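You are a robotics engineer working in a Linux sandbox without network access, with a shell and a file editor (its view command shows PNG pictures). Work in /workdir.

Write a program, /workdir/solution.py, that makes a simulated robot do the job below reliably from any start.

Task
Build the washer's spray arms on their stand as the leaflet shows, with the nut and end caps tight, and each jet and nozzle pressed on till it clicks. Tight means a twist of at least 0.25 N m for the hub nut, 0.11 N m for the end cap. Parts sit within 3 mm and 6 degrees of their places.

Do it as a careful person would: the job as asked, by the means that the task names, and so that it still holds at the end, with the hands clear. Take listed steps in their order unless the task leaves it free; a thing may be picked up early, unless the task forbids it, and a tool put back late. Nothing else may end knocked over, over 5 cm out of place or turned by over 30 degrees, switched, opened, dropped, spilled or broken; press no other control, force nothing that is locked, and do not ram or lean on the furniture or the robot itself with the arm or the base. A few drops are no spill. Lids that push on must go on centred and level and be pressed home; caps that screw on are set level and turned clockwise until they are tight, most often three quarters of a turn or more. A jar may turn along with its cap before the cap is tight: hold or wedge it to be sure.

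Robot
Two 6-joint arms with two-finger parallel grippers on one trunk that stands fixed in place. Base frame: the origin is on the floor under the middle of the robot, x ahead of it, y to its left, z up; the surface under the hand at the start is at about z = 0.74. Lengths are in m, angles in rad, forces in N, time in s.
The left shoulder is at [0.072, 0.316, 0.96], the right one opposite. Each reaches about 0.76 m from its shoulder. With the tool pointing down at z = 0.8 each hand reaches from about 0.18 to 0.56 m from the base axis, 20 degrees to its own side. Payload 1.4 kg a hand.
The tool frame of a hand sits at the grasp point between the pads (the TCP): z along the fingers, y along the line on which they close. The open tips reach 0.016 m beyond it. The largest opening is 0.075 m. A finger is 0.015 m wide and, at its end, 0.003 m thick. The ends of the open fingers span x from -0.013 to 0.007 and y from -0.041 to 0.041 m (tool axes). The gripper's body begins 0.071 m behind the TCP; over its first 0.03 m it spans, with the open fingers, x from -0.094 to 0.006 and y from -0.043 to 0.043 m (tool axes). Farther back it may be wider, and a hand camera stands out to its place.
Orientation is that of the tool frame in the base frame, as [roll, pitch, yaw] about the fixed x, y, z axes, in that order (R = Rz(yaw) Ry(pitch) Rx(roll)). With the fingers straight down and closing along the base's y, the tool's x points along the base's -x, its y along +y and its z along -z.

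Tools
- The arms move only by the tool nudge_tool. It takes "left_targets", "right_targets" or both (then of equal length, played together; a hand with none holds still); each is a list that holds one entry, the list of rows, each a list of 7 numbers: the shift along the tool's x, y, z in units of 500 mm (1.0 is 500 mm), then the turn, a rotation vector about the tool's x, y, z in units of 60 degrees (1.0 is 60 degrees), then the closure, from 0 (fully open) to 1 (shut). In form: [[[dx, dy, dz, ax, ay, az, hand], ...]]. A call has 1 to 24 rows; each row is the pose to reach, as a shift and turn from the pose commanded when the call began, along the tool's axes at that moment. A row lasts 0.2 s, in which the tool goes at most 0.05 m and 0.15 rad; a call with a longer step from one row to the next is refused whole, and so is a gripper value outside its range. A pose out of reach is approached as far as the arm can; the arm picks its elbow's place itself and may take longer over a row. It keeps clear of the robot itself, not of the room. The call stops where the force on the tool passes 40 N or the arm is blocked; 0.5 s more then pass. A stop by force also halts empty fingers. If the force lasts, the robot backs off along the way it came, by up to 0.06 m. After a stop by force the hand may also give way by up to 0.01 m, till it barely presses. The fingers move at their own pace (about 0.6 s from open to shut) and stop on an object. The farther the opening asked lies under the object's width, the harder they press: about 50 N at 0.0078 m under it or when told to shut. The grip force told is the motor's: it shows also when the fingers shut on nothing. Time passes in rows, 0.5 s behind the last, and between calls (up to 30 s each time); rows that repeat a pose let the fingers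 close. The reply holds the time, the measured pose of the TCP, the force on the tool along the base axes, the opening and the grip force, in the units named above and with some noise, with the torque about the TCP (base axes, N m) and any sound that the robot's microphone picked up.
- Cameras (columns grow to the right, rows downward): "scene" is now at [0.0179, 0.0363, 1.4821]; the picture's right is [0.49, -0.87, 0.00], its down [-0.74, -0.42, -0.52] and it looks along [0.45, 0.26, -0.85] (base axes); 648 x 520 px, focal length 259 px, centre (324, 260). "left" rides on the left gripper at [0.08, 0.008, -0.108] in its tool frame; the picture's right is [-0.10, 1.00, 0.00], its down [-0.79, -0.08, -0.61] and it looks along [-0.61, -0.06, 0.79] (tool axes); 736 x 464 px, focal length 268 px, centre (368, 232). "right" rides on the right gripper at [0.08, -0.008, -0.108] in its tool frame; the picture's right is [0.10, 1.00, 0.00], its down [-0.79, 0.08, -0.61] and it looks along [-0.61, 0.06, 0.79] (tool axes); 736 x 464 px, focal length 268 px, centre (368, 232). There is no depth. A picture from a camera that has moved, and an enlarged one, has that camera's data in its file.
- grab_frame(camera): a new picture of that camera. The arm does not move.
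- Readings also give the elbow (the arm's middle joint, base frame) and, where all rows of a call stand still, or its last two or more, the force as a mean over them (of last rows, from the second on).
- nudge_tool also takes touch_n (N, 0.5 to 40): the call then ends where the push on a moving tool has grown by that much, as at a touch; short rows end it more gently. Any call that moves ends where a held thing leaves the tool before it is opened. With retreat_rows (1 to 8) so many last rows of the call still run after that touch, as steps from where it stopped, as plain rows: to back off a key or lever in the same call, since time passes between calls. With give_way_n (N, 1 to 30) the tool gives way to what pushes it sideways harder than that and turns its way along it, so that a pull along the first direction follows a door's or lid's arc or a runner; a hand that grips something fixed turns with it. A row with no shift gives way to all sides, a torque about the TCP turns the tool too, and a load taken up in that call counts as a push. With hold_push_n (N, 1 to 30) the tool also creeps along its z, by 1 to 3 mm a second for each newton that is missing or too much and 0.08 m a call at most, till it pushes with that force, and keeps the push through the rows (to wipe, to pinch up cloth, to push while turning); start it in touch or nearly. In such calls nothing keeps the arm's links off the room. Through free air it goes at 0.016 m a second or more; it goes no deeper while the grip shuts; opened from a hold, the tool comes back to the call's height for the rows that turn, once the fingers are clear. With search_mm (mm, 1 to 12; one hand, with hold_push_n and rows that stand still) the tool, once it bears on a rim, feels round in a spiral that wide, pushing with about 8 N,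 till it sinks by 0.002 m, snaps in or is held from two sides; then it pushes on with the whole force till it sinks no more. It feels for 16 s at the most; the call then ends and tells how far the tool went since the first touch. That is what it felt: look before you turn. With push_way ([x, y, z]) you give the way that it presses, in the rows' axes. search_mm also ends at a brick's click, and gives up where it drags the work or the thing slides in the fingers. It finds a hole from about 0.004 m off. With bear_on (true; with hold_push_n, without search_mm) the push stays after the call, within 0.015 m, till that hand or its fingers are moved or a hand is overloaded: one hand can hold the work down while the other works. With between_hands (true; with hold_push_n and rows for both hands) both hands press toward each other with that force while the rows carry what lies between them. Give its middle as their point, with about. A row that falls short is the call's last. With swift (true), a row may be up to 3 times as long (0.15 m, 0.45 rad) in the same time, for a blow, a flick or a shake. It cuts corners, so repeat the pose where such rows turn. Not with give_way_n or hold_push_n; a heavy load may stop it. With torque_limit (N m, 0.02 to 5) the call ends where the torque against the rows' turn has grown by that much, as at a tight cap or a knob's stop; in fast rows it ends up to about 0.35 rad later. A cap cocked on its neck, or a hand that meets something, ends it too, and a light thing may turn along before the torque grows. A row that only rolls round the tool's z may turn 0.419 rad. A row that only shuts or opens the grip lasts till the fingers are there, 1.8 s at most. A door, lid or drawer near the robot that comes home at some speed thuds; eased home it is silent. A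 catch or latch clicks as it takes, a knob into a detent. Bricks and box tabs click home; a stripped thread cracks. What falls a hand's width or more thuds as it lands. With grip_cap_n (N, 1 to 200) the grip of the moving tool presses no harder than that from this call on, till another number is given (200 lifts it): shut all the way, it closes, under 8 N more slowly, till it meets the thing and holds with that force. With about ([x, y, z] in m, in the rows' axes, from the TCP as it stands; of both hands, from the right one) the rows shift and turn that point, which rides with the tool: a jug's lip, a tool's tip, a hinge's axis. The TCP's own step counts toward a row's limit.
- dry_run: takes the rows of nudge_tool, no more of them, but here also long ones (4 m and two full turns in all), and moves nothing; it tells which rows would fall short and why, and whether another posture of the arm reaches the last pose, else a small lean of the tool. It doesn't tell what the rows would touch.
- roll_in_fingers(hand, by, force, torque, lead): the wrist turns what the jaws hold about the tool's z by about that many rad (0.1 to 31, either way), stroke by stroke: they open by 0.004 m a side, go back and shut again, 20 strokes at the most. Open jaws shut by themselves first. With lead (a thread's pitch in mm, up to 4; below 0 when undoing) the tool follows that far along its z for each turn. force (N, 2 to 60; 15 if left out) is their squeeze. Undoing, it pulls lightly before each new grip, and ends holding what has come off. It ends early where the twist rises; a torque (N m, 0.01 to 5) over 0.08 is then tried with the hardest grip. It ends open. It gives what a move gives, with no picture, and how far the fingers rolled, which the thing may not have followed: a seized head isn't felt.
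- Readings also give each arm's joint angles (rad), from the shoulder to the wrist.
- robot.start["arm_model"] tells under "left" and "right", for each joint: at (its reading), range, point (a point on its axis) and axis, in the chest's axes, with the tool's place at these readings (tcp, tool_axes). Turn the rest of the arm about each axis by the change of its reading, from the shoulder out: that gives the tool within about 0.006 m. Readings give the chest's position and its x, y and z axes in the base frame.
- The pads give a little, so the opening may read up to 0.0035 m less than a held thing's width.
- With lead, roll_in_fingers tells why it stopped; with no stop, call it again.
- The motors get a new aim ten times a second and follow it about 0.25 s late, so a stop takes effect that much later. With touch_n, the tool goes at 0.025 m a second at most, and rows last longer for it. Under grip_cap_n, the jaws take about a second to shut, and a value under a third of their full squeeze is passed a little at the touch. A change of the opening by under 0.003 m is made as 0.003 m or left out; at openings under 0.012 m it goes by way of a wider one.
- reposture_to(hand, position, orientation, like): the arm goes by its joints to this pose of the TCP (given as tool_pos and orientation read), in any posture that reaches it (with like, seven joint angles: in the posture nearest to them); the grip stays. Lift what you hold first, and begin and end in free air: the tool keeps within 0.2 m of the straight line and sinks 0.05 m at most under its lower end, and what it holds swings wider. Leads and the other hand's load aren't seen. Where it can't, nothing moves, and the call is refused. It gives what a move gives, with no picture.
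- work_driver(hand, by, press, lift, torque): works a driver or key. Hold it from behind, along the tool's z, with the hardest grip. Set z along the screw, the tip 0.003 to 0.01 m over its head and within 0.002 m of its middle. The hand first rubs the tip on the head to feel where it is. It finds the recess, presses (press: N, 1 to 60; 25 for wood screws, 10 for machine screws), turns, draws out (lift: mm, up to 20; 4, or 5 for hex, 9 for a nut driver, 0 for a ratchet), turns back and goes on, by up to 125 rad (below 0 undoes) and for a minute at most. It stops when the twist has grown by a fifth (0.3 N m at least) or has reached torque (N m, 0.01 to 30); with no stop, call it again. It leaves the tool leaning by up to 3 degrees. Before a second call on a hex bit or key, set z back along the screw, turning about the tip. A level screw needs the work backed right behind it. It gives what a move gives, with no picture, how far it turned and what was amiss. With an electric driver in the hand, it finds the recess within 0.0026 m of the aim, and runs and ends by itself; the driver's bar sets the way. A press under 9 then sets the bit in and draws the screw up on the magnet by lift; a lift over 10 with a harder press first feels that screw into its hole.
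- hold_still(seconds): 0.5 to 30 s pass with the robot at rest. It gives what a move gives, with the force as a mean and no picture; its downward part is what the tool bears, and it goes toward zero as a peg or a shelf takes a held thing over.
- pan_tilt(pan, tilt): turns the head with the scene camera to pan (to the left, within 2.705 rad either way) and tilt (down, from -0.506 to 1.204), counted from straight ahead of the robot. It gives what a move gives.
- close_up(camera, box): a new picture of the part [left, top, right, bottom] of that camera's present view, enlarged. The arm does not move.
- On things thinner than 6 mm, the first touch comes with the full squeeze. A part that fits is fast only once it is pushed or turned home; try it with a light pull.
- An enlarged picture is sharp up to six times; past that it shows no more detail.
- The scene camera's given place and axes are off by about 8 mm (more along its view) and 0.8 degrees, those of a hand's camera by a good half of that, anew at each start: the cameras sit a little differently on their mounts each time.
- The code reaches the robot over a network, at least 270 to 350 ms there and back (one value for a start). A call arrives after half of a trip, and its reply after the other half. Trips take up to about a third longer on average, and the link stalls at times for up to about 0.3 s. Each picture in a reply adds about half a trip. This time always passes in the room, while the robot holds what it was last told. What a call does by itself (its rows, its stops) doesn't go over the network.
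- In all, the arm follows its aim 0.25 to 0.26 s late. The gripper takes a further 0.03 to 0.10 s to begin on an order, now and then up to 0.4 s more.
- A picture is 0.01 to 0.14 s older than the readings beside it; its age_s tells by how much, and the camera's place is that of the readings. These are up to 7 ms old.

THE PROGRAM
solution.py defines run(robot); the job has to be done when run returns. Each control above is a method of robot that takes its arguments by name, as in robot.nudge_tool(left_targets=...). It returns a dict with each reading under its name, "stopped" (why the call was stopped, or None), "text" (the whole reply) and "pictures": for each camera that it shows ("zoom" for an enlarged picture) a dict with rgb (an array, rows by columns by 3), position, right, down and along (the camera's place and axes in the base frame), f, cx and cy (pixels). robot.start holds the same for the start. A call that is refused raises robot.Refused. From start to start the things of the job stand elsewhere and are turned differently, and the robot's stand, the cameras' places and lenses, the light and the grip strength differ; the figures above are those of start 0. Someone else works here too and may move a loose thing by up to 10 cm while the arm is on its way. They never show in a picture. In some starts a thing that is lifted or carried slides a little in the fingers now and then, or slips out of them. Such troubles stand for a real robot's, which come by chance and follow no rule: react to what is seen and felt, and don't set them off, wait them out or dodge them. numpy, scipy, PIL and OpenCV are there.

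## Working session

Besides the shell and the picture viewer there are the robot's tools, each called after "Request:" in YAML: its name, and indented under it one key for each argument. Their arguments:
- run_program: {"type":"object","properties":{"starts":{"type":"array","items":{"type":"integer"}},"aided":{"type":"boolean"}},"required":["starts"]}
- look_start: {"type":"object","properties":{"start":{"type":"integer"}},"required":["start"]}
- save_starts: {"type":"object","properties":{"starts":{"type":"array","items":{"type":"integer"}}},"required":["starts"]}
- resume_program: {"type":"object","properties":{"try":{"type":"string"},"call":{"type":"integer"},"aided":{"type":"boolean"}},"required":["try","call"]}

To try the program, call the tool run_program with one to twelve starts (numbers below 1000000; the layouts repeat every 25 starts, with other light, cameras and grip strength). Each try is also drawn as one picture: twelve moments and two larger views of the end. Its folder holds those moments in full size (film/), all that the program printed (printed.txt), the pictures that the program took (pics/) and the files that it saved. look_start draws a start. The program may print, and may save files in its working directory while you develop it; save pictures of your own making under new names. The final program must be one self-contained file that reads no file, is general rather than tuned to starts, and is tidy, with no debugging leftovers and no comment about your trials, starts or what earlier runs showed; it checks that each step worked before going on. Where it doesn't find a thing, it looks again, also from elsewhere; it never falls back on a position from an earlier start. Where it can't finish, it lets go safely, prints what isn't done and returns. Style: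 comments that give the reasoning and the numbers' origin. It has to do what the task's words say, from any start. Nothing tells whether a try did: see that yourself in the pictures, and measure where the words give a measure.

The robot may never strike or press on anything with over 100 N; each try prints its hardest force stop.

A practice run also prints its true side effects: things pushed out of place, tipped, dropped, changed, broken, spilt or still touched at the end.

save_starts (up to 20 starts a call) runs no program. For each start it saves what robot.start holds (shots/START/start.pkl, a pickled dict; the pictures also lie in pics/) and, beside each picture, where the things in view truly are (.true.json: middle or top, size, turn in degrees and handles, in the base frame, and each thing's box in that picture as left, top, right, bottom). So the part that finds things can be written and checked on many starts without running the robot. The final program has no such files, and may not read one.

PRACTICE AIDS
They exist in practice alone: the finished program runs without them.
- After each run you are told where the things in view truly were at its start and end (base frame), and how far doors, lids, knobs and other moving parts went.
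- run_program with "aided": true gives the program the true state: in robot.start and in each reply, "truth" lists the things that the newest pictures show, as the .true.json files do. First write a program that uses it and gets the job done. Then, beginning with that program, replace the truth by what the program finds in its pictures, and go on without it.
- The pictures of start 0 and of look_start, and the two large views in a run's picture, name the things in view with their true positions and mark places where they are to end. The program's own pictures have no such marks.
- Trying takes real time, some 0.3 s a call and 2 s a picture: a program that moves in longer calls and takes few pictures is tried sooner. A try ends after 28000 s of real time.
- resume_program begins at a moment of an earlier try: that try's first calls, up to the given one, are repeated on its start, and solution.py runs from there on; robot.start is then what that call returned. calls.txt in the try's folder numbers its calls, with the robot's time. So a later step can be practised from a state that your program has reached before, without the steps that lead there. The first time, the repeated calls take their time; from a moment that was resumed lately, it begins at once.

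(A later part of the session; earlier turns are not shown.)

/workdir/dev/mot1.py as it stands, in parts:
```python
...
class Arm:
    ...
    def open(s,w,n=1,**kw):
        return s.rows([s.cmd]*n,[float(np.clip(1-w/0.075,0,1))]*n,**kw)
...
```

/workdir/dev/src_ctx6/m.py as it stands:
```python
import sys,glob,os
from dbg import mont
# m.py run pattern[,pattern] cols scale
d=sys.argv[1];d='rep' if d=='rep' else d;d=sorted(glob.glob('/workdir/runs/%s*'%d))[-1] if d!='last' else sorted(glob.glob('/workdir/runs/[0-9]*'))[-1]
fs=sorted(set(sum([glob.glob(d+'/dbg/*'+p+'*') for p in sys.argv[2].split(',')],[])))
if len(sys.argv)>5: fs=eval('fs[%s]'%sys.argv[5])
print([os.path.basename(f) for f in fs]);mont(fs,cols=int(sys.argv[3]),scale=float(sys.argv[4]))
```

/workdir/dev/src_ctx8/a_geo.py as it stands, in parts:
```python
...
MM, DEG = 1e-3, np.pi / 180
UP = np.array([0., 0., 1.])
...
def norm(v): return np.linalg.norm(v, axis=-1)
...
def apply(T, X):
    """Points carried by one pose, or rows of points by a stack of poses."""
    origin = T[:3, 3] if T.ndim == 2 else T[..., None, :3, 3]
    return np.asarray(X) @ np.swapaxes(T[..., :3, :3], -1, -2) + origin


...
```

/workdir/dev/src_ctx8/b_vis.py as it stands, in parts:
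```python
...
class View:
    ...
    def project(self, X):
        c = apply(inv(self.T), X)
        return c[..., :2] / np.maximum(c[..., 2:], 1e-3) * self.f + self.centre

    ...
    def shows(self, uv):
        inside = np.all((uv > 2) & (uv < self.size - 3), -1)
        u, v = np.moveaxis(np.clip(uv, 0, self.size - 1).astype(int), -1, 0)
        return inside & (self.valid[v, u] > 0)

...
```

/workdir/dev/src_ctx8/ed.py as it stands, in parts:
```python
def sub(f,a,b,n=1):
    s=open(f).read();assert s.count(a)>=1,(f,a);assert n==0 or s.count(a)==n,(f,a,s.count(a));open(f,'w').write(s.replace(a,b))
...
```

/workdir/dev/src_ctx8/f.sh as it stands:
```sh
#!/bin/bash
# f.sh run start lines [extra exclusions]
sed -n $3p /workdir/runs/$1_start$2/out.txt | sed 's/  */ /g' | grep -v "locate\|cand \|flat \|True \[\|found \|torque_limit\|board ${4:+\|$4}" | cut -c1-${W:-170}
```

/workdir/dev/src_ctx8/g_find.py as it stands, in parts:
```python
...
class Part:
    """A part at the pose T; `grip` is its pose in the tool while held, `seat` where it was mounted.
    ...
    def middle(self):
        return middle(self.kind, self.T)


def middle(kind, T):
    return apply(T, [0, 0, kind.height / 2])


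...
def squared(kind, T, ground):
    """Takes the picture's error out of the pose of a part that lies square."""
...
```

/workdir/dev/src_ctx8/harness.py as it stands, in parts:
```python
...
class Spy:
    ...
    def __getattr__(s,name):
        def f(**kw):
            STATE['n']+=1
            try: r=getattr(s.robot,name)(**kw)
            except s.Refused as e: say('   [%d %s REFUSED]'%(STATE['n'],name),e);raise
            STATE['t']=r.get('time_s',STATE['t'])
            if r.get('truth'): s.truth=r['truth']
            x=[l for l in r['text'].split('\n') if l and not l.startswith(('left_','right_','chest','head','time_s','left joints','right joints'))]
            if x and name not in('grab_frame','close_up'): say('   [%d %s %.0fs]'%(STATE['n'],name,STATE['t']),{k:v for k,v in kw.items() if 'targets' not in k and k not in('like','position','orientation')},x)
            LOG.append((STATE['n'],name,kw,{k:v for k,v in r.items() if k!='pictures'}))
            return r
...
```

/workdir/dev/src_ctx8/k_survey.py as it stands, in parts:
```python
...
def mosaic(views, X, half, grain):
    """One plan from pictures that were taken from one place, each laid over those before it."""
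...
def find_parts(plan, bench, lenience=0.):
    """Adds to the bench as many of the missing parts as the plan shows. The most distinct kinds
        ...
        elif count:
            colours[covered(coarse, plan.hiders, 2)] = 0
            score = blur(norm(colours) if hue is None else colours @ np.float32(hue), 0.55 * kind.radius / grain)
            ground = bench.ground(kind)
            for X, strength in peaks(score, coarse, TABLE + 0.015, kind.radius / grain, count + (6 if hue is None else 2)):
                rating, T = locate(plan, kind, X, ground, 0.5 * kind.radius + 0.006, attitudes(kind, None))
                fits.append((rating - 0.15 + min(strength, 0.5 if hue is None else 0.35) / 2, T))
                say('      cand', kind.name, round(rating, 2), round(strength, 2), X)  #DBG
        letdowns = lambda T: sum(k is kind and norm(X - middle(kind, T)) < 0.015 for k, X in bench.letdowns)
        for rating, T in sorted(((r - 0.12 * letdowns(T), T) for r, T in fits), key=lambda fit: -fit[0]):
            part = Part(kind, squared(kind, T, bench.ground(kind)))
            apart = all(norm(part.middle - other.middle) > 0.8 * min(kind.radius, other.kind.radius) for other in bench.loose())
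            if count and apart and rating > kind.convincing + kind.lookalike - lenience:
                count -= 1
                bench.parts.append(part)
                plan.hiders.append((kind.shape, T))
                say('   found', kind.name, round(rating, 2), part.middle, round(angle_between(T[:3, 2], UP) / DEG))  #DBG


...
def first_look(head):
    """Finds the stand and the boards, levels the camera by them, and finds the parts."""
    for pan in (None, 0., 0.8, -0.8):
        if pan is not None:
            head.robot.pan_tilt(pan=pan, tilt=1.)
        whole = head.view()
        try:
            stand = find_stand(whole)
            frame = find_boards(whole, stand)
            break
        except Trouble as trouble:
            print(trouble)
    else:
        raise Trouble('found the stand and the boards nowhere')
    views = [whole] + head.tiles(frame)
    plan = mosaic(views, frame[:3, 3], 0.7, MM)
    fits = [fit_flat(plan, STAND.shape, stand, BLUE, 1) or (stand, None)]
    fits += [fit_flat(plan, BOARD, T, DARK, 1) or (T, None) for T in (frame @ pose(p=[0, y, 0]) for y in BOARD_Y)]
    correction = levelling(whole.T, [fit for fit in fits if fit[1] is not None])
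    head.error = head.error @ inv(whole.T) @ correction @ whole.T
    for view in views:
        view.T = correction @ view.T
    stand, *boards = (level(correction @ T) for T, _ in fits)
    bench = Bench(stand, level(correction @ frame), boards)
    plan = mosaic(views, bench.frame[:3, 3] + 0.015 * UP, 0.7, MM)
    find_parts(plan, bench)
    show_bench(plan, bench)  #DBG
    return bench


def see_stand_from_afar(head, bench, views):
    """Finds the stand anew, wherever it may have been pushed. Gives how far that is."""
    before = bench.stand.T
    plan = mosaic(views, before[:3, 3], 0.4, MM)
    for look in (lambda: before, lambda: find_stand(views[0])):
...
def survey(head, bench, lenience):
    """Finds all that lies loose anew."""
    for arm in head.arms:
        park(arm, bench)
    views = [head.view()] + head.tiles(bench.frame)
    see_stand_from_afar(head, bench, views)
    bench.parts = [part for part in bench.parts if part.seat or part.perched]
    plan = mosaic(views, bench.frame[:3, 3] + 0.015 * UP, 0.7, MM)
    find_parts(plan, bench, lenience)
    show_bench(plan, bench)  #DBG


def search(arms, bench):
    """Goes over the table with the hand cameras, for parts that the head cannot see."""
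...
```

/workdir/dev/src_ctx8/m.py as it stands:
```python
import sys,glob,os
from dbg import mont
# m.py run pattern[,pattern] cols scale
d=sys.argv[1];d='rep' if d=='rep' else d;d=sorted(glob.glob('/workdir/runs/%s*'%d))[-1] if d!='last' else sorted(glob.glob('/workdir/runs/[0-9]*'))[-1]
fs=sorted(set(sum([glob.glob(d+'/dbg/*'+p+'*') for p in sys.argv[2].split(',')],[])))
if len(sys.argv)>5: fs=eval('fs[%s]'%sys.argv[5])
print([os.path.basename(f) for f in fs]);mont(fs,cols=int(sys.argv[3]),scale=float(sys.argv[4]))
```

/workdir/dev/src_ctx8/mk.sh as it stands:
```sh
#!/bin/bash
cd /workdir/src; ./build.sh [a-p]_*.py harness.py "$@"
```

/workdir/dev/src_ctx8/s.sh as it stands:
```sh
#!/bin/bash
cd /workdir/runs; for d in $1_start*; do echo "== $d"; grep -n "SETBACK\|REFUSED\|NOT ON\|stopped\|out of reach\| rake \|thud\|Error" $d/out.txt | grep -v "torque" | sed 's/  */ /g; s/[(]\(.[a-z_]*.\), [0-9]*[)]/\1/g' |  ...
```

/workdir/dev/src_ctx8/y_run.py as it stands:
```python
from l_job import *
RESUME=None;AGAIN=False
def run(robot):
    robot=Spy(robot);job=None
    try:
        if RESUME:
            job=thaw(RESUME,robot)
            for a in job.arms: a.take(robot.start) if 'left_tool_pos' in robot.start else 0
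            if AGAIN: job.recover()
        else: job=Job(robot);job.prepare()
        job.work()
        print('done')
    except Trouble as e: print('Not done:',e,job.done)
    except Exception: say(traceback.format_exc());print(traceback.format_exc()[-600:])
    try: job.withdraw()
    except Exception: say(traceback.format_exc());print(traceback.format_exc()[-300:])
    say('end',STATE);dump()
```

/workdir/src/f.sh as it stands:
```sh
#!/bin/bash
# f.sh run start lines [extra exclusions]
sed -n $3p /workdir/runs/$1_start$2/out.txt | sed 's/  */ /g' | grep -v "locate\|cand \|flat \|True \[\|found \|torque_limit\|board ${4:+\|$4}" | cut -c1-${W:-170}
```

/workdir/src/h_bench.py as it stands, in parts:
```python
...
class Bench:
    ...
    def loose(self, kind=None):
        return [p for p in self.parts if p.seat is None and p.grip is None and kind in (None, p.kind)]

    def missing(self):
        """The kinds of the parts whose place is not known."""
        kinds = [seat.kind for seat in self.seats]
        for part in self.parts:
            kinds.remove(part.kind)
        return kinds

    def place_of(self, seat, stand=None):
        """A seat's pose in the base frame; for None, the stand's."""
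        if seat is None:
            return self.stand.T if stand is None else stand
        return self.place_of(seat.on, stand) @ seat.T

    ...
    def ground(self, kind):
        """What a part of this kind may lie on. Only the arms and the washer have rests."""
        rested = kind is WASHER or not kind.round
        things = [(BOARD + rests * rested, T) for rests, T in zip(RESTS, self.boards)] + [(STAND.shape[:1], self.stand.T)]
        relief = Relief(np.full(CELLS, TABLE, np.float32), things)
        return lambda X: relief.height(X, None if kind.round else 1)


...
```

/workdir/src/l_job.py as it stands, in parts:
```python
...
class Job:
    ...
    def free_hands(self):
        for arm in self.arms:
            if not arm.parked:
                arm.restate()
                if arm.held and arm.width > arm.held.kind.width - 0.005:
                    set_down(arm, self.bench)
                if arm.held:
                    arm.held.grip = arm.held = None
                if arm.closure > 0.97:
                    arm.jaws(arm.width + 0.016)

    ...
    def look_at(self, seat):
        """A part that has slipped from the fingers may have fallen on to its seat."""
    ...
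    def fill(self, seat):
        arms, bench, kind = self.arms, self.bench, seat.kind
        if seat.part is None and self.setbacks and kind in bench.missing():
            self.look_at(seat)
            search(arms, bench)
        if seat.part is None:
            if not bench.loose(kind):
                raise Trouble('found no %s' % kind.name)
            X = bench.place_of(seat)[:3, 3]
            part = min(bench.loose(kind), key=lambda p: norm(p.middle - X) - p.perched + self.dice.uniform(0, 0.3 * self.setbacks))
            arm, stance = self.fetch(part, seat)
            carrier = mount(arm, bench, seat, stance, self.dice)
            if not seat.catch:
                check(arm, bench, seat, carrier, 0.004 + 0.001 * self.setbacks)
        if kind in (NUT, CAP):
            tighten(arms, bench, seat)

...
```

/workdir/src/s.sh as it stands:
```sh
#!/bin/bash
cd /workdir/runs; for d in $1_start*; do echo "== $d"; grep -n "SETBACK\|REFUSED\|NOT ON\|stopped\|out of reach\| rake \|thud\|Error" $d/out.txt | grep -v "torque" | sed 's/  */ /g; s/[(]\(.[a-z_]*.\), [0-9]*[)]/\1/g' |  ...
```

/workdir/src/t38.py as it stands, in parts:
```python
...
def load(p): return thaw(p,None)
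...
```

View /workdir/pics/a.png

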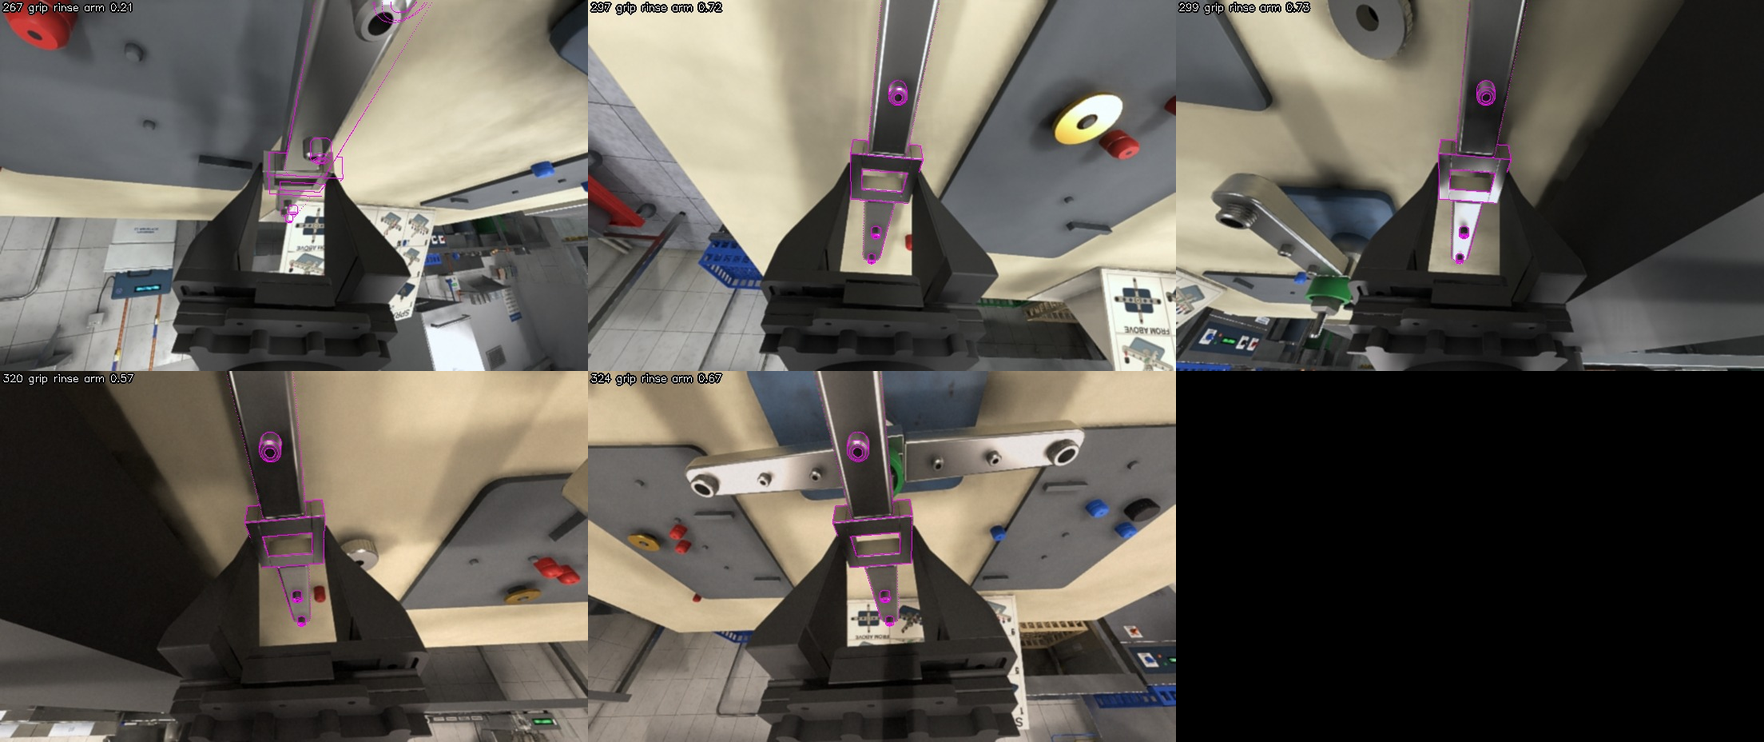

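```bash
cd /workdir/src; cat > /tmp/e.py <<'E'
from ed import *
sub('k_survey.py',"""    bench.parts = [part for part in bench.parts if part.seat or part.perched]
    plan = mosaic(views, bench.frame[:3, 3] + 0.015 * UP, 0.7, MM)
    find_parts(plan, bench, lenience)
""","""    plan = mosaic(views, bench.frame[:3, 3] + 0.015 * UP, 0.7, MM)
    hidden = [part for part in bench.loose() if not part.perched and not bench.let_down(part.kind, part.middle)
              and not plan.shows(plan.project(apply(part.T, part.kind.skin))).all()]
    bench.parts = [part for part in bench.parts if part.seat or part.perched]
    find_parts(plan, bench, lenience)
    # What the parked arms hide is taken to lie where it did, till a hand camera tells otherwise.
    for part in hidden:
        if part.kind in bench.missing() and bench.room_for(part):
            bench.parts.append(part)
""")
sub('k_survey.py',"""        letdowns = lambda T: sum(k is kind and norm(X - middle(kind, T)) < 0.015 for k, X in bench.letdowns)
        for rating, T in sorted(((r - 0.12 * letdowns(T), T) for r, T in fits), key=lambda fit: -fit[0]):
            part = Part(kind, squared(kind, T, bench.ground(kind)))
            apart = all(norm(part.middle - other.middle) > 0.8 * min(kind.radius, other.kind.radius) for other in bench.loose())
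            if count and apart and rating""","""        fits = [(rating - 0.12 * bench.let_down(kind, middle(kind, T)), T) for rating, T in fits]
        for rating, T in sorted(fits, key=lambda fit: -fit[0]):
            part = Part(kind, squared(kind, T, bench.ground(kind)))
            if count and bench.room_for(part) and rating""")
sub('h_bench.py',"""    def place_of(self""",'''    def let_down(self, kind, X):
        """How often a part of this kind was not to be had at X."""
        return sum(k is kind and norm(X - at) < 0.015 for k, at in self.letdowns)

    def room_for(self, part):
        return all(norm(part.middle - other.middle) > 0.8 * min(part.kind.radius, other.kind.radius) for other in self.loose())

    def place_of(self''')
sub('l_job.py',"""                    arm.held.grip = arm.held = None
""","""                    self.bench.parts.remove(arm.held)
                    arm.held = None
""")
sub('l_job.py',"""            self.look_at(seat)
            search(arms, bench)
        if seat.part is None:
""","""            self.look_at(seat)
        if seat.part is None:
            if not bench.loose(kind):
                search(arms, bench)
""")
E
PYTHONPATH=. python /tmp/e.py; ./mk.sh y_run.py; python lint.py
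```

```text
twice []
```

Request:
run_program:
  starts: [2,4,6,14]
  aided: true

```text
start 2: the program ran to its end; ended at 1954 s after 973 calls; force stops 0; side effects: none; picture: runs/031_start2/film.png
truly, at the start (base frame, m): arm stand middle [0.504, 0.137, 0.802], turned 114.0 degrees; bearing ring middle [0.653, 0.528, 0.752], turned -105.0 degrees; wash arm middle [0.545, 0.34, 0.772], turned 0.0 degrees; arm spacer middle [0.691, -0.274, 0.757], turned -143.0 degrees; rinse arm middle [0.545, -0.12, 0.768], turned 0.0 degrees; thrust washer middle [0.505, -0.25, 0.76], turned -90.0 degrees; hub nut middle [0.456, -0.03, 0.75], turned 120.0 degrees; end cap middle [0.292, 0.441, 0.75], turned -90.0 degrees; end cap middle [0.475, 0.47, 0.757], turned -90.0 degrees; wash jet middle [0.254, 0.271, 0.749], turned 171.0 degrees; wash jet middle [0.495, 0.389, 0.757], turned -119.0 degrees; wash jet middle [0.53, 0.405, 0.757], turned -90.0 degrees; wash jet middle [0.703, 0.425, 0.757], turned 59.0 degrees; rinse nozzle middle [0.402, -0.056, 0.749], turned 75.0 degrees; rinse nozzle middle [0.47, -0.18, 0.757], turned -90.0 degrees; rinse nozzle middle [0.53, -0.18, 0.757], turned -90.0 degrees
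truly, at the end (base frame, m): arm stand middle [0.363, 0.102, 0.802], turned 99.0 degrees; bearing ring middle [0.362, 0.101, 0.784], turned 148.0 degrees; wash arm middle [0.363, 0.102, 0.804], turned -82.0 degrees; arm spacer middle [0.365, 0.102, 0.818], turned -55.0 degrees; rinse arm middle [0.363, 0.102, 0.838], turned 6.0 degrees; thrust washer middle [0.363, 0.102, 0.843], turned -33.0 degrees; hub nut middle [0.363, 0.102, 0.855], turned 97.0 degrees; end cap middle [0.385, -0.048, 0.818], turned -77.0 degrees; end cap middle [0.342, 0.253, 0.818], turned -176.0 degrees; wash jet middle [0.377, 0.005, 0.818], turned -77.0 degrees; wash jet middle [0.371, 0.051, 0.818], turned 134.0 degrees; wash jet middle [0.356, 0.154, 0.818], turned 163.0 degrees; wash jet middle [0.35, 0.199, 0.818], turned -20.0 degrees; rinse nozzle middle [0.302, 0.095, 0.851], turned 132.0 degrees; rinse nozzle middle [0.481, 0.115, 0.851], turned -58.0 degrees; rinse nozzle middle [0.425, 0.109, 0.851], turned -81.0 degrees
Setback: the left arm was stopped on its way
Setback: out of reach
Setback: out of reach
done

start 4: the program ran to its end; ended at 919 s after 440 calls; force stops 1, the hardest at 40 N; side effects: none; picture: runs/031_start4/film.png
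truly, at the start (base frame, m): arm stand middle [0.537, 0.11, 0.802], turned 27.0 degrees; bearing ring middle [0.712, 0.448, 0.752], turned -75.0 degrees; wash arm middle [0.491, 0.304, 0.767], turned 0.0 degrees; arm spacer middle [0.683, -0.279, 0.757], turned -114.0 degrees; rinse arm middle [0.545, -0.12, 0.768], turned 0.0 degrees; thrust washer middle [0.505, -0.25, 0.76], turned -90.0 degrees; hub nut middle [0.345, -0.274, 0.75], turned -2.0 degrees; end cap middle [0.41, 0.47, 0.757], turned -90.0 degrees; end cap middle [0.475, 0.47, 0.757], turned -90.0 degrees; wash jet middle [0.399, 0.386, 0.757], turned 112.0 degrees; wash jet middle [0.47, 0.405, 0.757], turned -90.0 degrees; wash jet middle [0.477, 0.367, 0.757], turned 124.0 degrees; wash jet middle [0.59, 0.502, 0.757], turned 93.0 degrees; rinse nozzle middle [0.445, -0.049, 0.749], turned 141.0 degrees; rinse nozzle middle [0.49, -0.19, 0.757], turned 47.0 degrees; rinse nozzle middle [0.544, -0.197, 0.757], turned -78.0 degrees
truly, at the end (base frame, m): 
Setback: the fingers missed the wash arm
Setback: the wash arm does not go on
Setback: the wash arm is not where it was
Setback: the wash arm does not go on
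Setback: the wash arm is not where it was
Setback: no hand can get at the wash arm
Setback: no hand can get at the wash arm
Setback: no hand can get at the wash arm
Not done: too many setbacks 1

start 6: the program ran to its end; ended at 195 s after 86 calls; force stops 0; side effects: none; picture: runs/031_start6/film.png
truly, at the start (base frame, m): arm stand middle [0.388, 0.434, 0.802], turned 140.0 degrees; bearing ring middle [0.18, 0.854, 0.752], turned -86.0 degrees; wash arm middle [0.216, 0.626, 0.772], turned 45.0 degrees; arm spacer middle [0.671, 0.159, 0.756], turned -132.0 degrees; rinse arm middle [0.541, 0.301, 0.768], turned 45.0 degrees; thrust washer middle [0.605, 0.18, 0.76], turned -45.0 degrees; hub nut middle [0.392, 0.137, 0.75], turned -94.0 degrees; end cap middle [0.024, 0.645, 0.757], turned 91.0 degrees; end cap middle [0.074, 0.668, 0.757], turned -45.0 degrees; wash jet middle [0.02, 0.541, 0.751], turned 55.0 degrees; wash jet middle [0.117, 0.619, 0.757], turned -45.0 degrees; wash jet middle [0.193, 0.691, 0.757], turned 76.0 degrees; wash jet middle [0.105, 0.749, 0.757], turned 33.0 degrees; rinse nozzle middle [0.426, 0.175, 0.757], turned 148.0 degrees; rinse nozzle middle [0.53, 0.205, 0.757], turned -45.0 degrees; rinse nozzle middle [0.561, 0.239, 0.757], turned 64.0 degrees
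truly, at the end (base frame, m): arm stand middle [0.388, 0.434, 0.802], turned 140.0 degrees; bearing ring middle [0.18, 0.854, 0.752], turned -86.0 degrees; wash arm middle [0.216, 0.626, 0.772], turned 45.0 degrees; arm spacer middle [0.671, 0.159, 0.756], turned -132.0 degrees; rinse arm middle [0.541, 0.301, 0.768], turned 45.0 degrees; thrust washer middle [0.605, 0.18, 0.76], turned -45.0 degrees; hub nut middle [0.392, 0.137, 0.75], turned -94.0 degrees; end cap middle [0.024, 0.645, 0.757], turned 91.0 degrees; end cap middle [0.074, 0.668, 0.757], turned -45.0 degrees; wash jet middle [0.02, 0.541, 0.751], turned 55.0 degrees; wash jet middle [0.117, 0.619, 0.757], turned -45.0 degrees; wash jet middle [0.193, 0.691, 0.757], turned 76.0 degrees; wash jet middle [0.105, 0.749, 0.757], turned 33.0 degrees; rinse nozzle middle [0.426, 0.175, 0.757], turned 148.0 degrees; rinse nozzle middle [0.53, 0.205, 0.757], turned -45.0 degrees; rinse nozzle middle [0.561, 0.239, 0.757], turned 64.0 degrees
Setback: no free way for the right arm
Setback: no free way for the right arm
Setback: no free way for the right arm
Not done: too many setbacks 0

start 14: the program ran to its end; ended at 2214 s after 1118 calls; force stops 0; side effects: none; picture: runs/031_start14/film.png
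truly, at the start (base frame, m): arm stand middle [0.468, 0.1, 0.802], turned 0.0 degrees; bearing ring middle [0.648, 0.391, 0.752], turned -108.0 degrees; wash arm middle [0.545, 0.34, 0.772], turned 0.0 degrees; arm spacer middle [0.728, -0.248, 0.755], turned -82.0 degrees; rinse arm middle [0.545, -0.12, 0.768], turned 0.0 degrees; thrust washer middle [0.505, -0.25, 0.76], turned -90.0 degrees; hub nut middle [0.399, -0.223, 0.758], turned 43.0 degrees; end cap middle [0.41, 0.47, 0.757], turned -90.0 degrees; end cap middle [0.475, 0.47, 0.757], turned -90.0 degrees; wash jet middle [0.308, 0.324, 0.749], turned 5.0 degrees; wash jet middle [0.48, 0.394, 0.757], turned 3.0 degrees; wash jet middle [0.53, 0.405, 0.757], turned -90.0 degrees; rinse nozzle middle [0.446, -0.167, 0.757], turned 97.0 degrees; rinse nozzle middle [0.475, -0.202, 0.757], turned -96.0 degrees; rinse nozzle middle [0.487, -0.167, 0.757], turned 98.0 degrees; rinse nozzle middle [0.641, -0.285, 0.757], turned 149.0 degrees
truly, at the end (base frame, m): arm stand middle [0.364, 0.115, 0.802], turned 32.0 degrees; wash arm middle [0.364, 0.115, 0.804], turned 29.0 degrees; arm spacer middle [0.363, 0.116, 0.818], turned -25.0 degrees; rinse arm middle [0.364, 0.115, 0.838], turned 119.0 degrees; thrust washer middle [0.363, 0.116, 0.843], turned -102.0 degrees; hub nut middle [0.364, 0.115, 0.855], turned -78.0 degrees; end cap middle [0.232, 0.04, 0.818], turned 127.0 degrees; end cap middle [0.496, 0.19, 0.818], turned -156.0 degrees; wash jet middle [0.279, 0.067, 0.818], turned -82.0 degrees; wash jet middle [0.319, 0.089, 0.818], turned 129.0 degrees; wash jet middle [0.409, 0.141, 0.818], turned 11.0 degrees; wash jet middle [0.449, 0.163, 0.818], turned -82.0 degrees; rinse nozzle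 middle [0.422, 0.012, 0.851], turned 128.0 degrees; rinse nozzle middle [0.334, 0.169, 0.851], turned -36.0 degrees; rinse nozzle middle [0.394, 0.061, 0.851], turned 103.0 degrees; rinse nozzle middle [0.307, 0.218, 0.851], turned -171.0 degrees
Setback: no free way for the right arm
Setback: no free way for the right arm
Setback: the thrust washer does not go on
Setback: the stand is not where it was
Setback: the jet has been moved
done
```

```bash
cd /workdir/src; ./s.sh 031; grep -c "narrow way" ../runs/031*/out.txt
```

```text
== 031_start14
123:SETBACK no free way for the right arm [calibrate, calibrate, travel]
230:SETBACK no free way for the right arm [calibrate, calibrate, travel]
572: NOT ON 0
587: NOT ON 1
603: NOT ON 2
604:SETBACK the thrust washer does not go on [fill, mount]
744: NOT ON 0
762:SETBACK the stand is not where it was [fill, tighten, check, see_mounted, see_seat]
960:SETBACK the jet has been moved [fill, fetch, pick, approach]
1156: NOT ON 0
== 031_start2
348: [306 nudge_tool 576s] {} [stopped in row 6 (left hand): the held thing left the tool; the commanded pose is now the measured one]
349:SETBACK the left arm was stopped on its way [fill, fetch, pick, line, follow]
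501:SETBACK out of reach [fill, tighten, line, angles]
547:SETBACK out of reach [fill, tighten, line, angles]
934: NOT ON 0
== 031_start4
169:SETBACK the fingers missed the wash arm [place_stand, fetch, pick]
370: NOT ON 0
383: NOT ON 1
397: NOT ON 2
398:SETBACK the wash arm does not go on [fill, mount]
404: [269 nudge_tool 540s] {} [stops so far: 1, the hardest at 40 N, stopped in row 1 (left hand): the force on the tool passed its limit at 40 N (the readings are from after the stop); the commanded 
531:SETBACK the wash arm is not where it was [fill, fetch, inspect]
685: NOT ON 0
702: NOT ON 1
721: NOT ON 2
723:SETBACK the wash arm does not go on [fill, mount]
831:SETBACK the wash arm is not where it was [fill, fetch, inspect]
931:SETBACK no hand can get at the wash arm [fill, fetch, get_at, rake]
1031:SETBACK no hand can get at the wash arm [fill, fetch, get_at, rake]
1131:SETBACK no hand can get at the wash arm [fill, fetch, get_at, rake]
== 031_start6
113:SETBACK no free way for the right arm [calibrate, calibrate, travel]
220:SETBACK no free way for the right arm [calibrate, calibrate, travel]
320:SETBACK no free way for the right arm [calibrate, calibrate, travel]
../runs/031_start14/out.txt:0
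../runs/031_start2/out.txt:0
../runs/031_start4/out.txt:0
../runs/031_start6/out.txt:0
```

```bash
cd /workdir/src; W=160 ./f.sh 031 4 '1,$' "stand \[\|truth\|calib\|settle\|dragged" | sed -n '/seat 1 wash/,$p' | head -90
```

```text
---- seat 1 wash arm
 inspect wash arm 0.51 [-0.2 -1.4 4.5] [-0.0082 -0.0123 0.9999] ground 0.7424
 plan wash arm 3.5 left tilts [5, 5] roomy 1 1 to None
 hover wash arm 0.45 [ 1.2 1. 3.4 -0.3 -0.4 -0.4]
 dip 9.9 -> [ 1. 0.8 -0.8] [-5.4, -5.1, 2.1]
 shut 0.0478 55.0 [ 1.1 0.8 -0.9 -0.1 0.3 0.8]
 grip wash arm 0.44 0.49 change [ 0.9 -0.5 -5.3 -0.6 -1.9 -0.1] middle [ 2.2 -0.5 4.4] width 0.0478
 guide [0.95, 0.95, 0.95, 0.93, 0.92, 0.9, 0.8] [0.78] [-2.7 -7. 8.8 0.2 -0.2 -0.2] sd [0.6 0.7 0.2 0.5 0.5 0.1]
 grip wash arm 0.39 0.52 change [ 2.6 0.6 -2.5 0.2 0.6 -0. ] middle [4.7 0.1 2. ] width 0.0478
 guide [0.93, 0.97, 0.95, 0.93, 0.92, 0.88, 0.78] [0.84] [ 1. -0.9 1.8 -0.2 0.1 -0.1] sd [2.8 2.9 0.2 0.5 0.5 0.1]
 dip 12.4 -> [-3.3 1.2 0.5] [-1.8, 1.8, 0.0]
 entered [-3.3 1.2 42.5] [-1.8, 1.8, 0.0] 0.0478
 dip 38.1 -> [-4.5 -0.1 38.9] [-4.9, 3.4, 22.7]
 dip 38.9 -> [-4.4 -0.3 39.5] [-2.4, 2.7, 22.0]
 lowered [-4.4 -0.3 39.5] [-2.4, 2.7, 22.0] 0.0478
 NOT ON 0
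 guide [0.92, 0.92, 0.92, 0.92, 0.91, 0.89, 0.89] [0.79] [-1.4 0.5 7.9 0.1 -0.1 -0. ] sd [0.5 0.6 0.2 0.5 0.5 0.1]
 grip wash arm 0.41 0.54 change [ 0.2 -0.1 0. -0.2 -0.1 -0.3] middle [ 4.9 -0.1 2. ] width 0.0478
 guide [0.92, 0.97, 0.95, 0.94, 0.92, 0.88, 0.78] [0.82] [ 0.5 -0.4 0.7 0.2 -0.2 0.1] sd [1.4 1.5 0.2 0.5 0.5 0.1]
 dip 15.8 -> [-2.9 0.9 1.5] [-3.7, 2.5, 1.0]
 dip 1.5 -> [-3. 1. 1.4] [-4.8, 1.6, 2.1]
 entered [-3. 1. 43.4] [-4.8, 1.6, 2.1] 0.0478
 dip 38.2 -> [-4.2 0.3 39.9] [-3.1, 2.6, 22.6]
 dip 39.9 -> [-4.3 -0.4 40.5] [-1.8, 1.9, 23.6]
 lowered [-4.3 -0.4 40.5] [-1.8, 1.9, 23.6] 0.0478
 NOT ON 1
 guide [0.92, 0.92, 0.92, 0.92, 0.91, 0.89, 0.87] [0.88] [-2.1 -0.1 9.8 0. 0.1 0. ] sd [0.5 0.6 0.2 0.5 0.5 0.1]
 grip wash arm 0.39 0.48 change [ 0.6 -0.3 -0.4 0.3 -0.1 -0.1] middle [ 5.5 -0.3 1.6] width 0.0478
 guide [0.93, 0.97, 0.94, 0.93, 0.92, 0.87, 0.79] [0.86] [ 1.5 -1.5 0.8 -0.1 0.1 0. ] sd [2.8 2.9 0.2 0.5 0.5 0.1]
 dip 16.6 -> [-2.6 1.5 -0.6] [-4.7, 1.8, -1.1]
 entered [-2.6 1.5 41.4] [-4.7, 1.8, -1.1] 0.0478
 dip 37.8 -> [-3.5 0.1 38.6] [-5.1, 3.7, 23.1]
 dip 38.6 -> [-3.3 0.3 39.2] [-2.0, 2.1, 21.9]
 lowered [-3.3 0.3 39.2] [-2.0, 2.1, 21.9] 0.0478
 NOT ON 2
SETBACK the wash arm does not go on [('fill', 2354), ('mount', 1855)]
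=== checkpoint setback call 263 t 526
 dip 10.8 -> [-1.5 -1.2 9.3] [-0.9, 1.4, 3.8]
 dip 9.3 -> [-1.9 -1. 8.6] [-7.4, 7.1, 7.0]
 put [-1.7 -1.1 8.6 0.3 0.6 -0.1]
 [269 nudge_tool 540s] {} ['stops so far: 1, the hardest at 40 N', 'stopped in row 1 (left hand): the force on the tool passed its limit at 40 N (the readings a
 [270 reposture_to 541s] {'hand': 'left'} ['stops so far: 1, the hardest at 40 N']
 [271 nudge_tool 542s] {} ['stops so far: 1, the hardest at 40 N']
 [272 nudge_tool 548s] {} ['stops so far: 1, the hardest at 40 N']
 [273 nudge_tool 550s] {} ['stops so far: 1, the hardest at 40 N']
 [281 reposture_to 564s] {'hand': 'left'} ['stops so far: 1, the hardest at 40 N']
 [282 nudge_tool 570s] {} ['stops so far: 1, the hardest at 40 N']
 guide [0.86, 0.85, 0.82, 0.81, 0.8, 0.68, 0.51] [0.89] [ 0.4 0.6 -0.1 0. 0.1 0.3] sd [0.1 0.1 0.1 0. 0. 0.1]
 mounted wash arm 0.11 0.24 [-0.1 -0.1 -2.6 0.1 -0.6 0.4] [0.15 0.14 0.14 0.12 0.1 0.1 0.08 0.08 0.09 0.11 0.11 0.12 0.12 0.12 0.13 0.13 0.13]
 [285 nudge_tool 575s] {} ['stops so far: 1, the hardest at 40 N']
 [287 nudge_tool 582s] {} ['stops so far: 1, the hardest at 40 N']
 [288 reposture_to 583s] {'hand': 'right'} ['stops so far: 1, the hardest at 40 N']
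 [289 nudge_tool 589s] {} ['stops so far: 1, the hardest at 40 N']
 [291 nudge_tool 597s] {} ['stops so far: 1, the hardest at 40 N']
 [292 reposture_to 598s] {'hand': 'left'} ['stops so far: 1, the hardest at 40 N']
 [293 nudge_tool 603s] {} ['stops so far: 1, the hardest at 40 N']
 [295 nudge_tool 609s] {} ['stops so far: 1, the hardest at 40 N']
 [297 nudge_tool 615s] {} ['stops so far: 1, the hardest at 40 N']
 inspect wash arm 0.08 [0. 9.3 5.8] [0.3671 0.5909 0.7184] ground 0.748
 [299 nudge_tool 619s] {} ['stops so far: 1, the hardest at 40 N']
 inspect wash arm 0.09 [31.4 5.4 6.1] [-0.3193 -0.4602 0.8284] ground 0.7496
SETBACK the wash arm is not where it was [('fill', 2353), ('fetch', 2293), ('inspect', 1503)]
=== checkpoint setback call 300 t 619
 [301 reposture_to 621s] {'hand': 'left'} ['stops so far: 1, the hardest at 40 N']
 [302 nudge_tool 626s] {} ['stops so far: 1, the hardest at 40 N']
 [310 reposture_to 641s] {'hand': 'right'} ['stops so far: 1, the hardest at 40 N']
 [311 nudge_tool 647s] {} ['stops so far: 1, the hardest at 40 N']
 [312 nudge_tool 648s] {} ['stops so far: 1, the hardest at 40 N']
 inspect wash arm 0.44 [-3. 1. -6.2] [-0.0139 0.0348 0.9993] ground 0.7442
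 plan wash arm 4.9 left tilts [25, 25] roomy 1 1 to None
 [314 nudge_tool 650s] {} ['stops so far: 1, the hardest at 40 N']
 [315 nudge_tool 656s] {} ['stops so far: 1, the hardest at 40 N']
 [316 reposture_to 657s] {'hand': 'left'} ['stops so far: 1, the hardest at 40 N']
 [317 nudge_tool 663s] {} ['stops so far: 1, the hardest at 40 N']
 [318 nudge_tool 665s] {} ['stops so far: 1, the hardest at 40 N']
 hover wash arm 0.43 [-0.1 0.8 2.1 0.8 -0. 0.4]
 [320 nudge_tool 668s] {} ['stops so far: 1, the hardest at 40 N']
 [321 nudge_tool 669s] {} ['stops so far: 1, the hardest at 40 N']
 [322 nudge_tool 671s] {} ['stops so far: 1, the hardest at 40 N']
 [323 nudge_tool 673s] {} ['stops so far: 1, the hardest at 40 N']
 dip 11.9 -> [ 1.6 -1.6 1.7] [-1.7, 2.4, 2.4]
 [324 nudge_tool 675s] {} ['stops so far: 1, the hardest at 40 N']
 dip 1.7 -> [ 0.6 -0.3 -2. ] [-4.5, 3.6, 2.2]
 [325 nudge_tool 676s] {} ['stops so far: 1, the hardest at 40 N']
 shut 0.0478 55.3 [ 0.6 -0.2 -2.1 0.8 0.9 -1.1]
 [326 nudge_tool 679s] {} ['stops so far: 1, the hardest at 40 N']
 grip wash arm 0.37 0.52 change [ 1.4 -0.6 -3. -0.5 0. 0.1] middle [ 1.3 -0.6 7.5] width 0.0478
 [328 nudge_tool 684s] {} ['stops so far: 1, the hardest at 40 N']
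 guide [0.96, 0.95, 0.94, 0.94, 0.92, 0.91, 0.9] [0.99] [ 3.4 4.4 -6.2 -0.2 -0.2 -0.1] sd [1.4 2.5 2.7 0.6 0.6 0.2]
 grip wash arm 0.34 0.51 change [-0.2 0.2 -0. -0.1 -1.3 0.6] middle [ 1.3 -0.5 7.4] width 0.0478
```

```bash
cd /workdir/src; sed -i "s/if l and not l.startswith(('left_'/if l and not l.startswith(('stops so far','left_'/" harness.py; python m.py 031_start4 'wash_arm,noton' 4 0.6 ':16'; python - <<'E'
import pickle
L=pickle.load(open('/workdir/runs/031_start4/log.pkl','rb'));last=None
for n,name,kw,r in L:
    j=[(t['centre'],t['tilt'],t['yaw'],t['foot_top_z']) for t in r.get('truth') or [] if t['name']=='wash arm']
    if j and j!=last and n<225: print(n,j);last=j
E
```

```text
['0099_006_inspect_wash_arm_0.63.jpg', '0102_008_hover_wash_arm_0.70.jpg', '0121_011_inspect_wash_arm_0.43.jpg', '0124_013_hover_wash_arm_0.45.jpg', '0133_015_grip_wash_arm_0.36.jpg', '0135_017_grip_wash_arm_0.38.jpg', '0205_051_inspect_wash_arm_0.51.jpg', '0208_053_hover_wash_arm_0.45.jpg', '0215_055_grip_wash_arm_0.44.jpg', '0219_061_grip_wash_arm_0.39.jpg', '0229_067_noton.jpg', '0234_072_grip_wash_arm_0.41.jpg', '0245_078_noton.jpg', '0250_083_grip_wash_arm_0.39.jpg', '0262_089_noton.jpg', '0284_095_mounted_wash_arm_0.11.jpg']
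1 [([0.491, 0.304, 0.767], 42, 0.0, [0.74, 0.794])]
103 [([0.493, 0.288, 0.764], 92, 0.0, [0.74, 0.789])]
104 [([0.493, 0.289, 0.764], 90, 0.0, [0.74, 0.788])]
107 [([0.498, 0.288, 0.764], 111, -1.0, [0.736, 0.792])]
108 [([0.496, 0.28, 0.758], 145, 0.0, [0.732, 0.784])]
109 [([0.496, 0.265, 0.756], 171, -2.0, [0.738, 0.774])]
131 [([0.496, 0.263, 0.755], 180, -2.0, [0.74, 0.77])]
132 [([0.494, 0.263, 0.791], 179, -2.0, [0.774, 0.808])]
134 [([0.328, 0.614, 0.792], 179, 23.0, [0.773, 0.811])]
135 [([0.328, 0.614, 0.792], 178, 23.0, [0.773, 0.811])]
136 [([0.341, 0.615, 0.757], 180, 22.0, [0.742, 0.772])]
137 [([0.34, 0.614, 0.755], 180, 23.0, [0.74, 0.77])]
214 [([0.342, 0.616, 0.793], 180, 23.0, [0.777, 0.809])]
216 [([0.366, 0.158, 0.89], 179, 45.0, [0.871, 0.91])]
220 [([0.368, 0.155, 0.861], 179, 46.0, [0.841, 0.88])]
222 [([0.368, 0.155, 0.86], 179, 46.0, [0.841, 0.88])]
223 [([0.368, 0.153, 0.859], 179, 47.0, [0.841, 0.878])]
224 [([0.364, 0.154, 0.848], 177, 47.0, [0.826, 0.869])]
```

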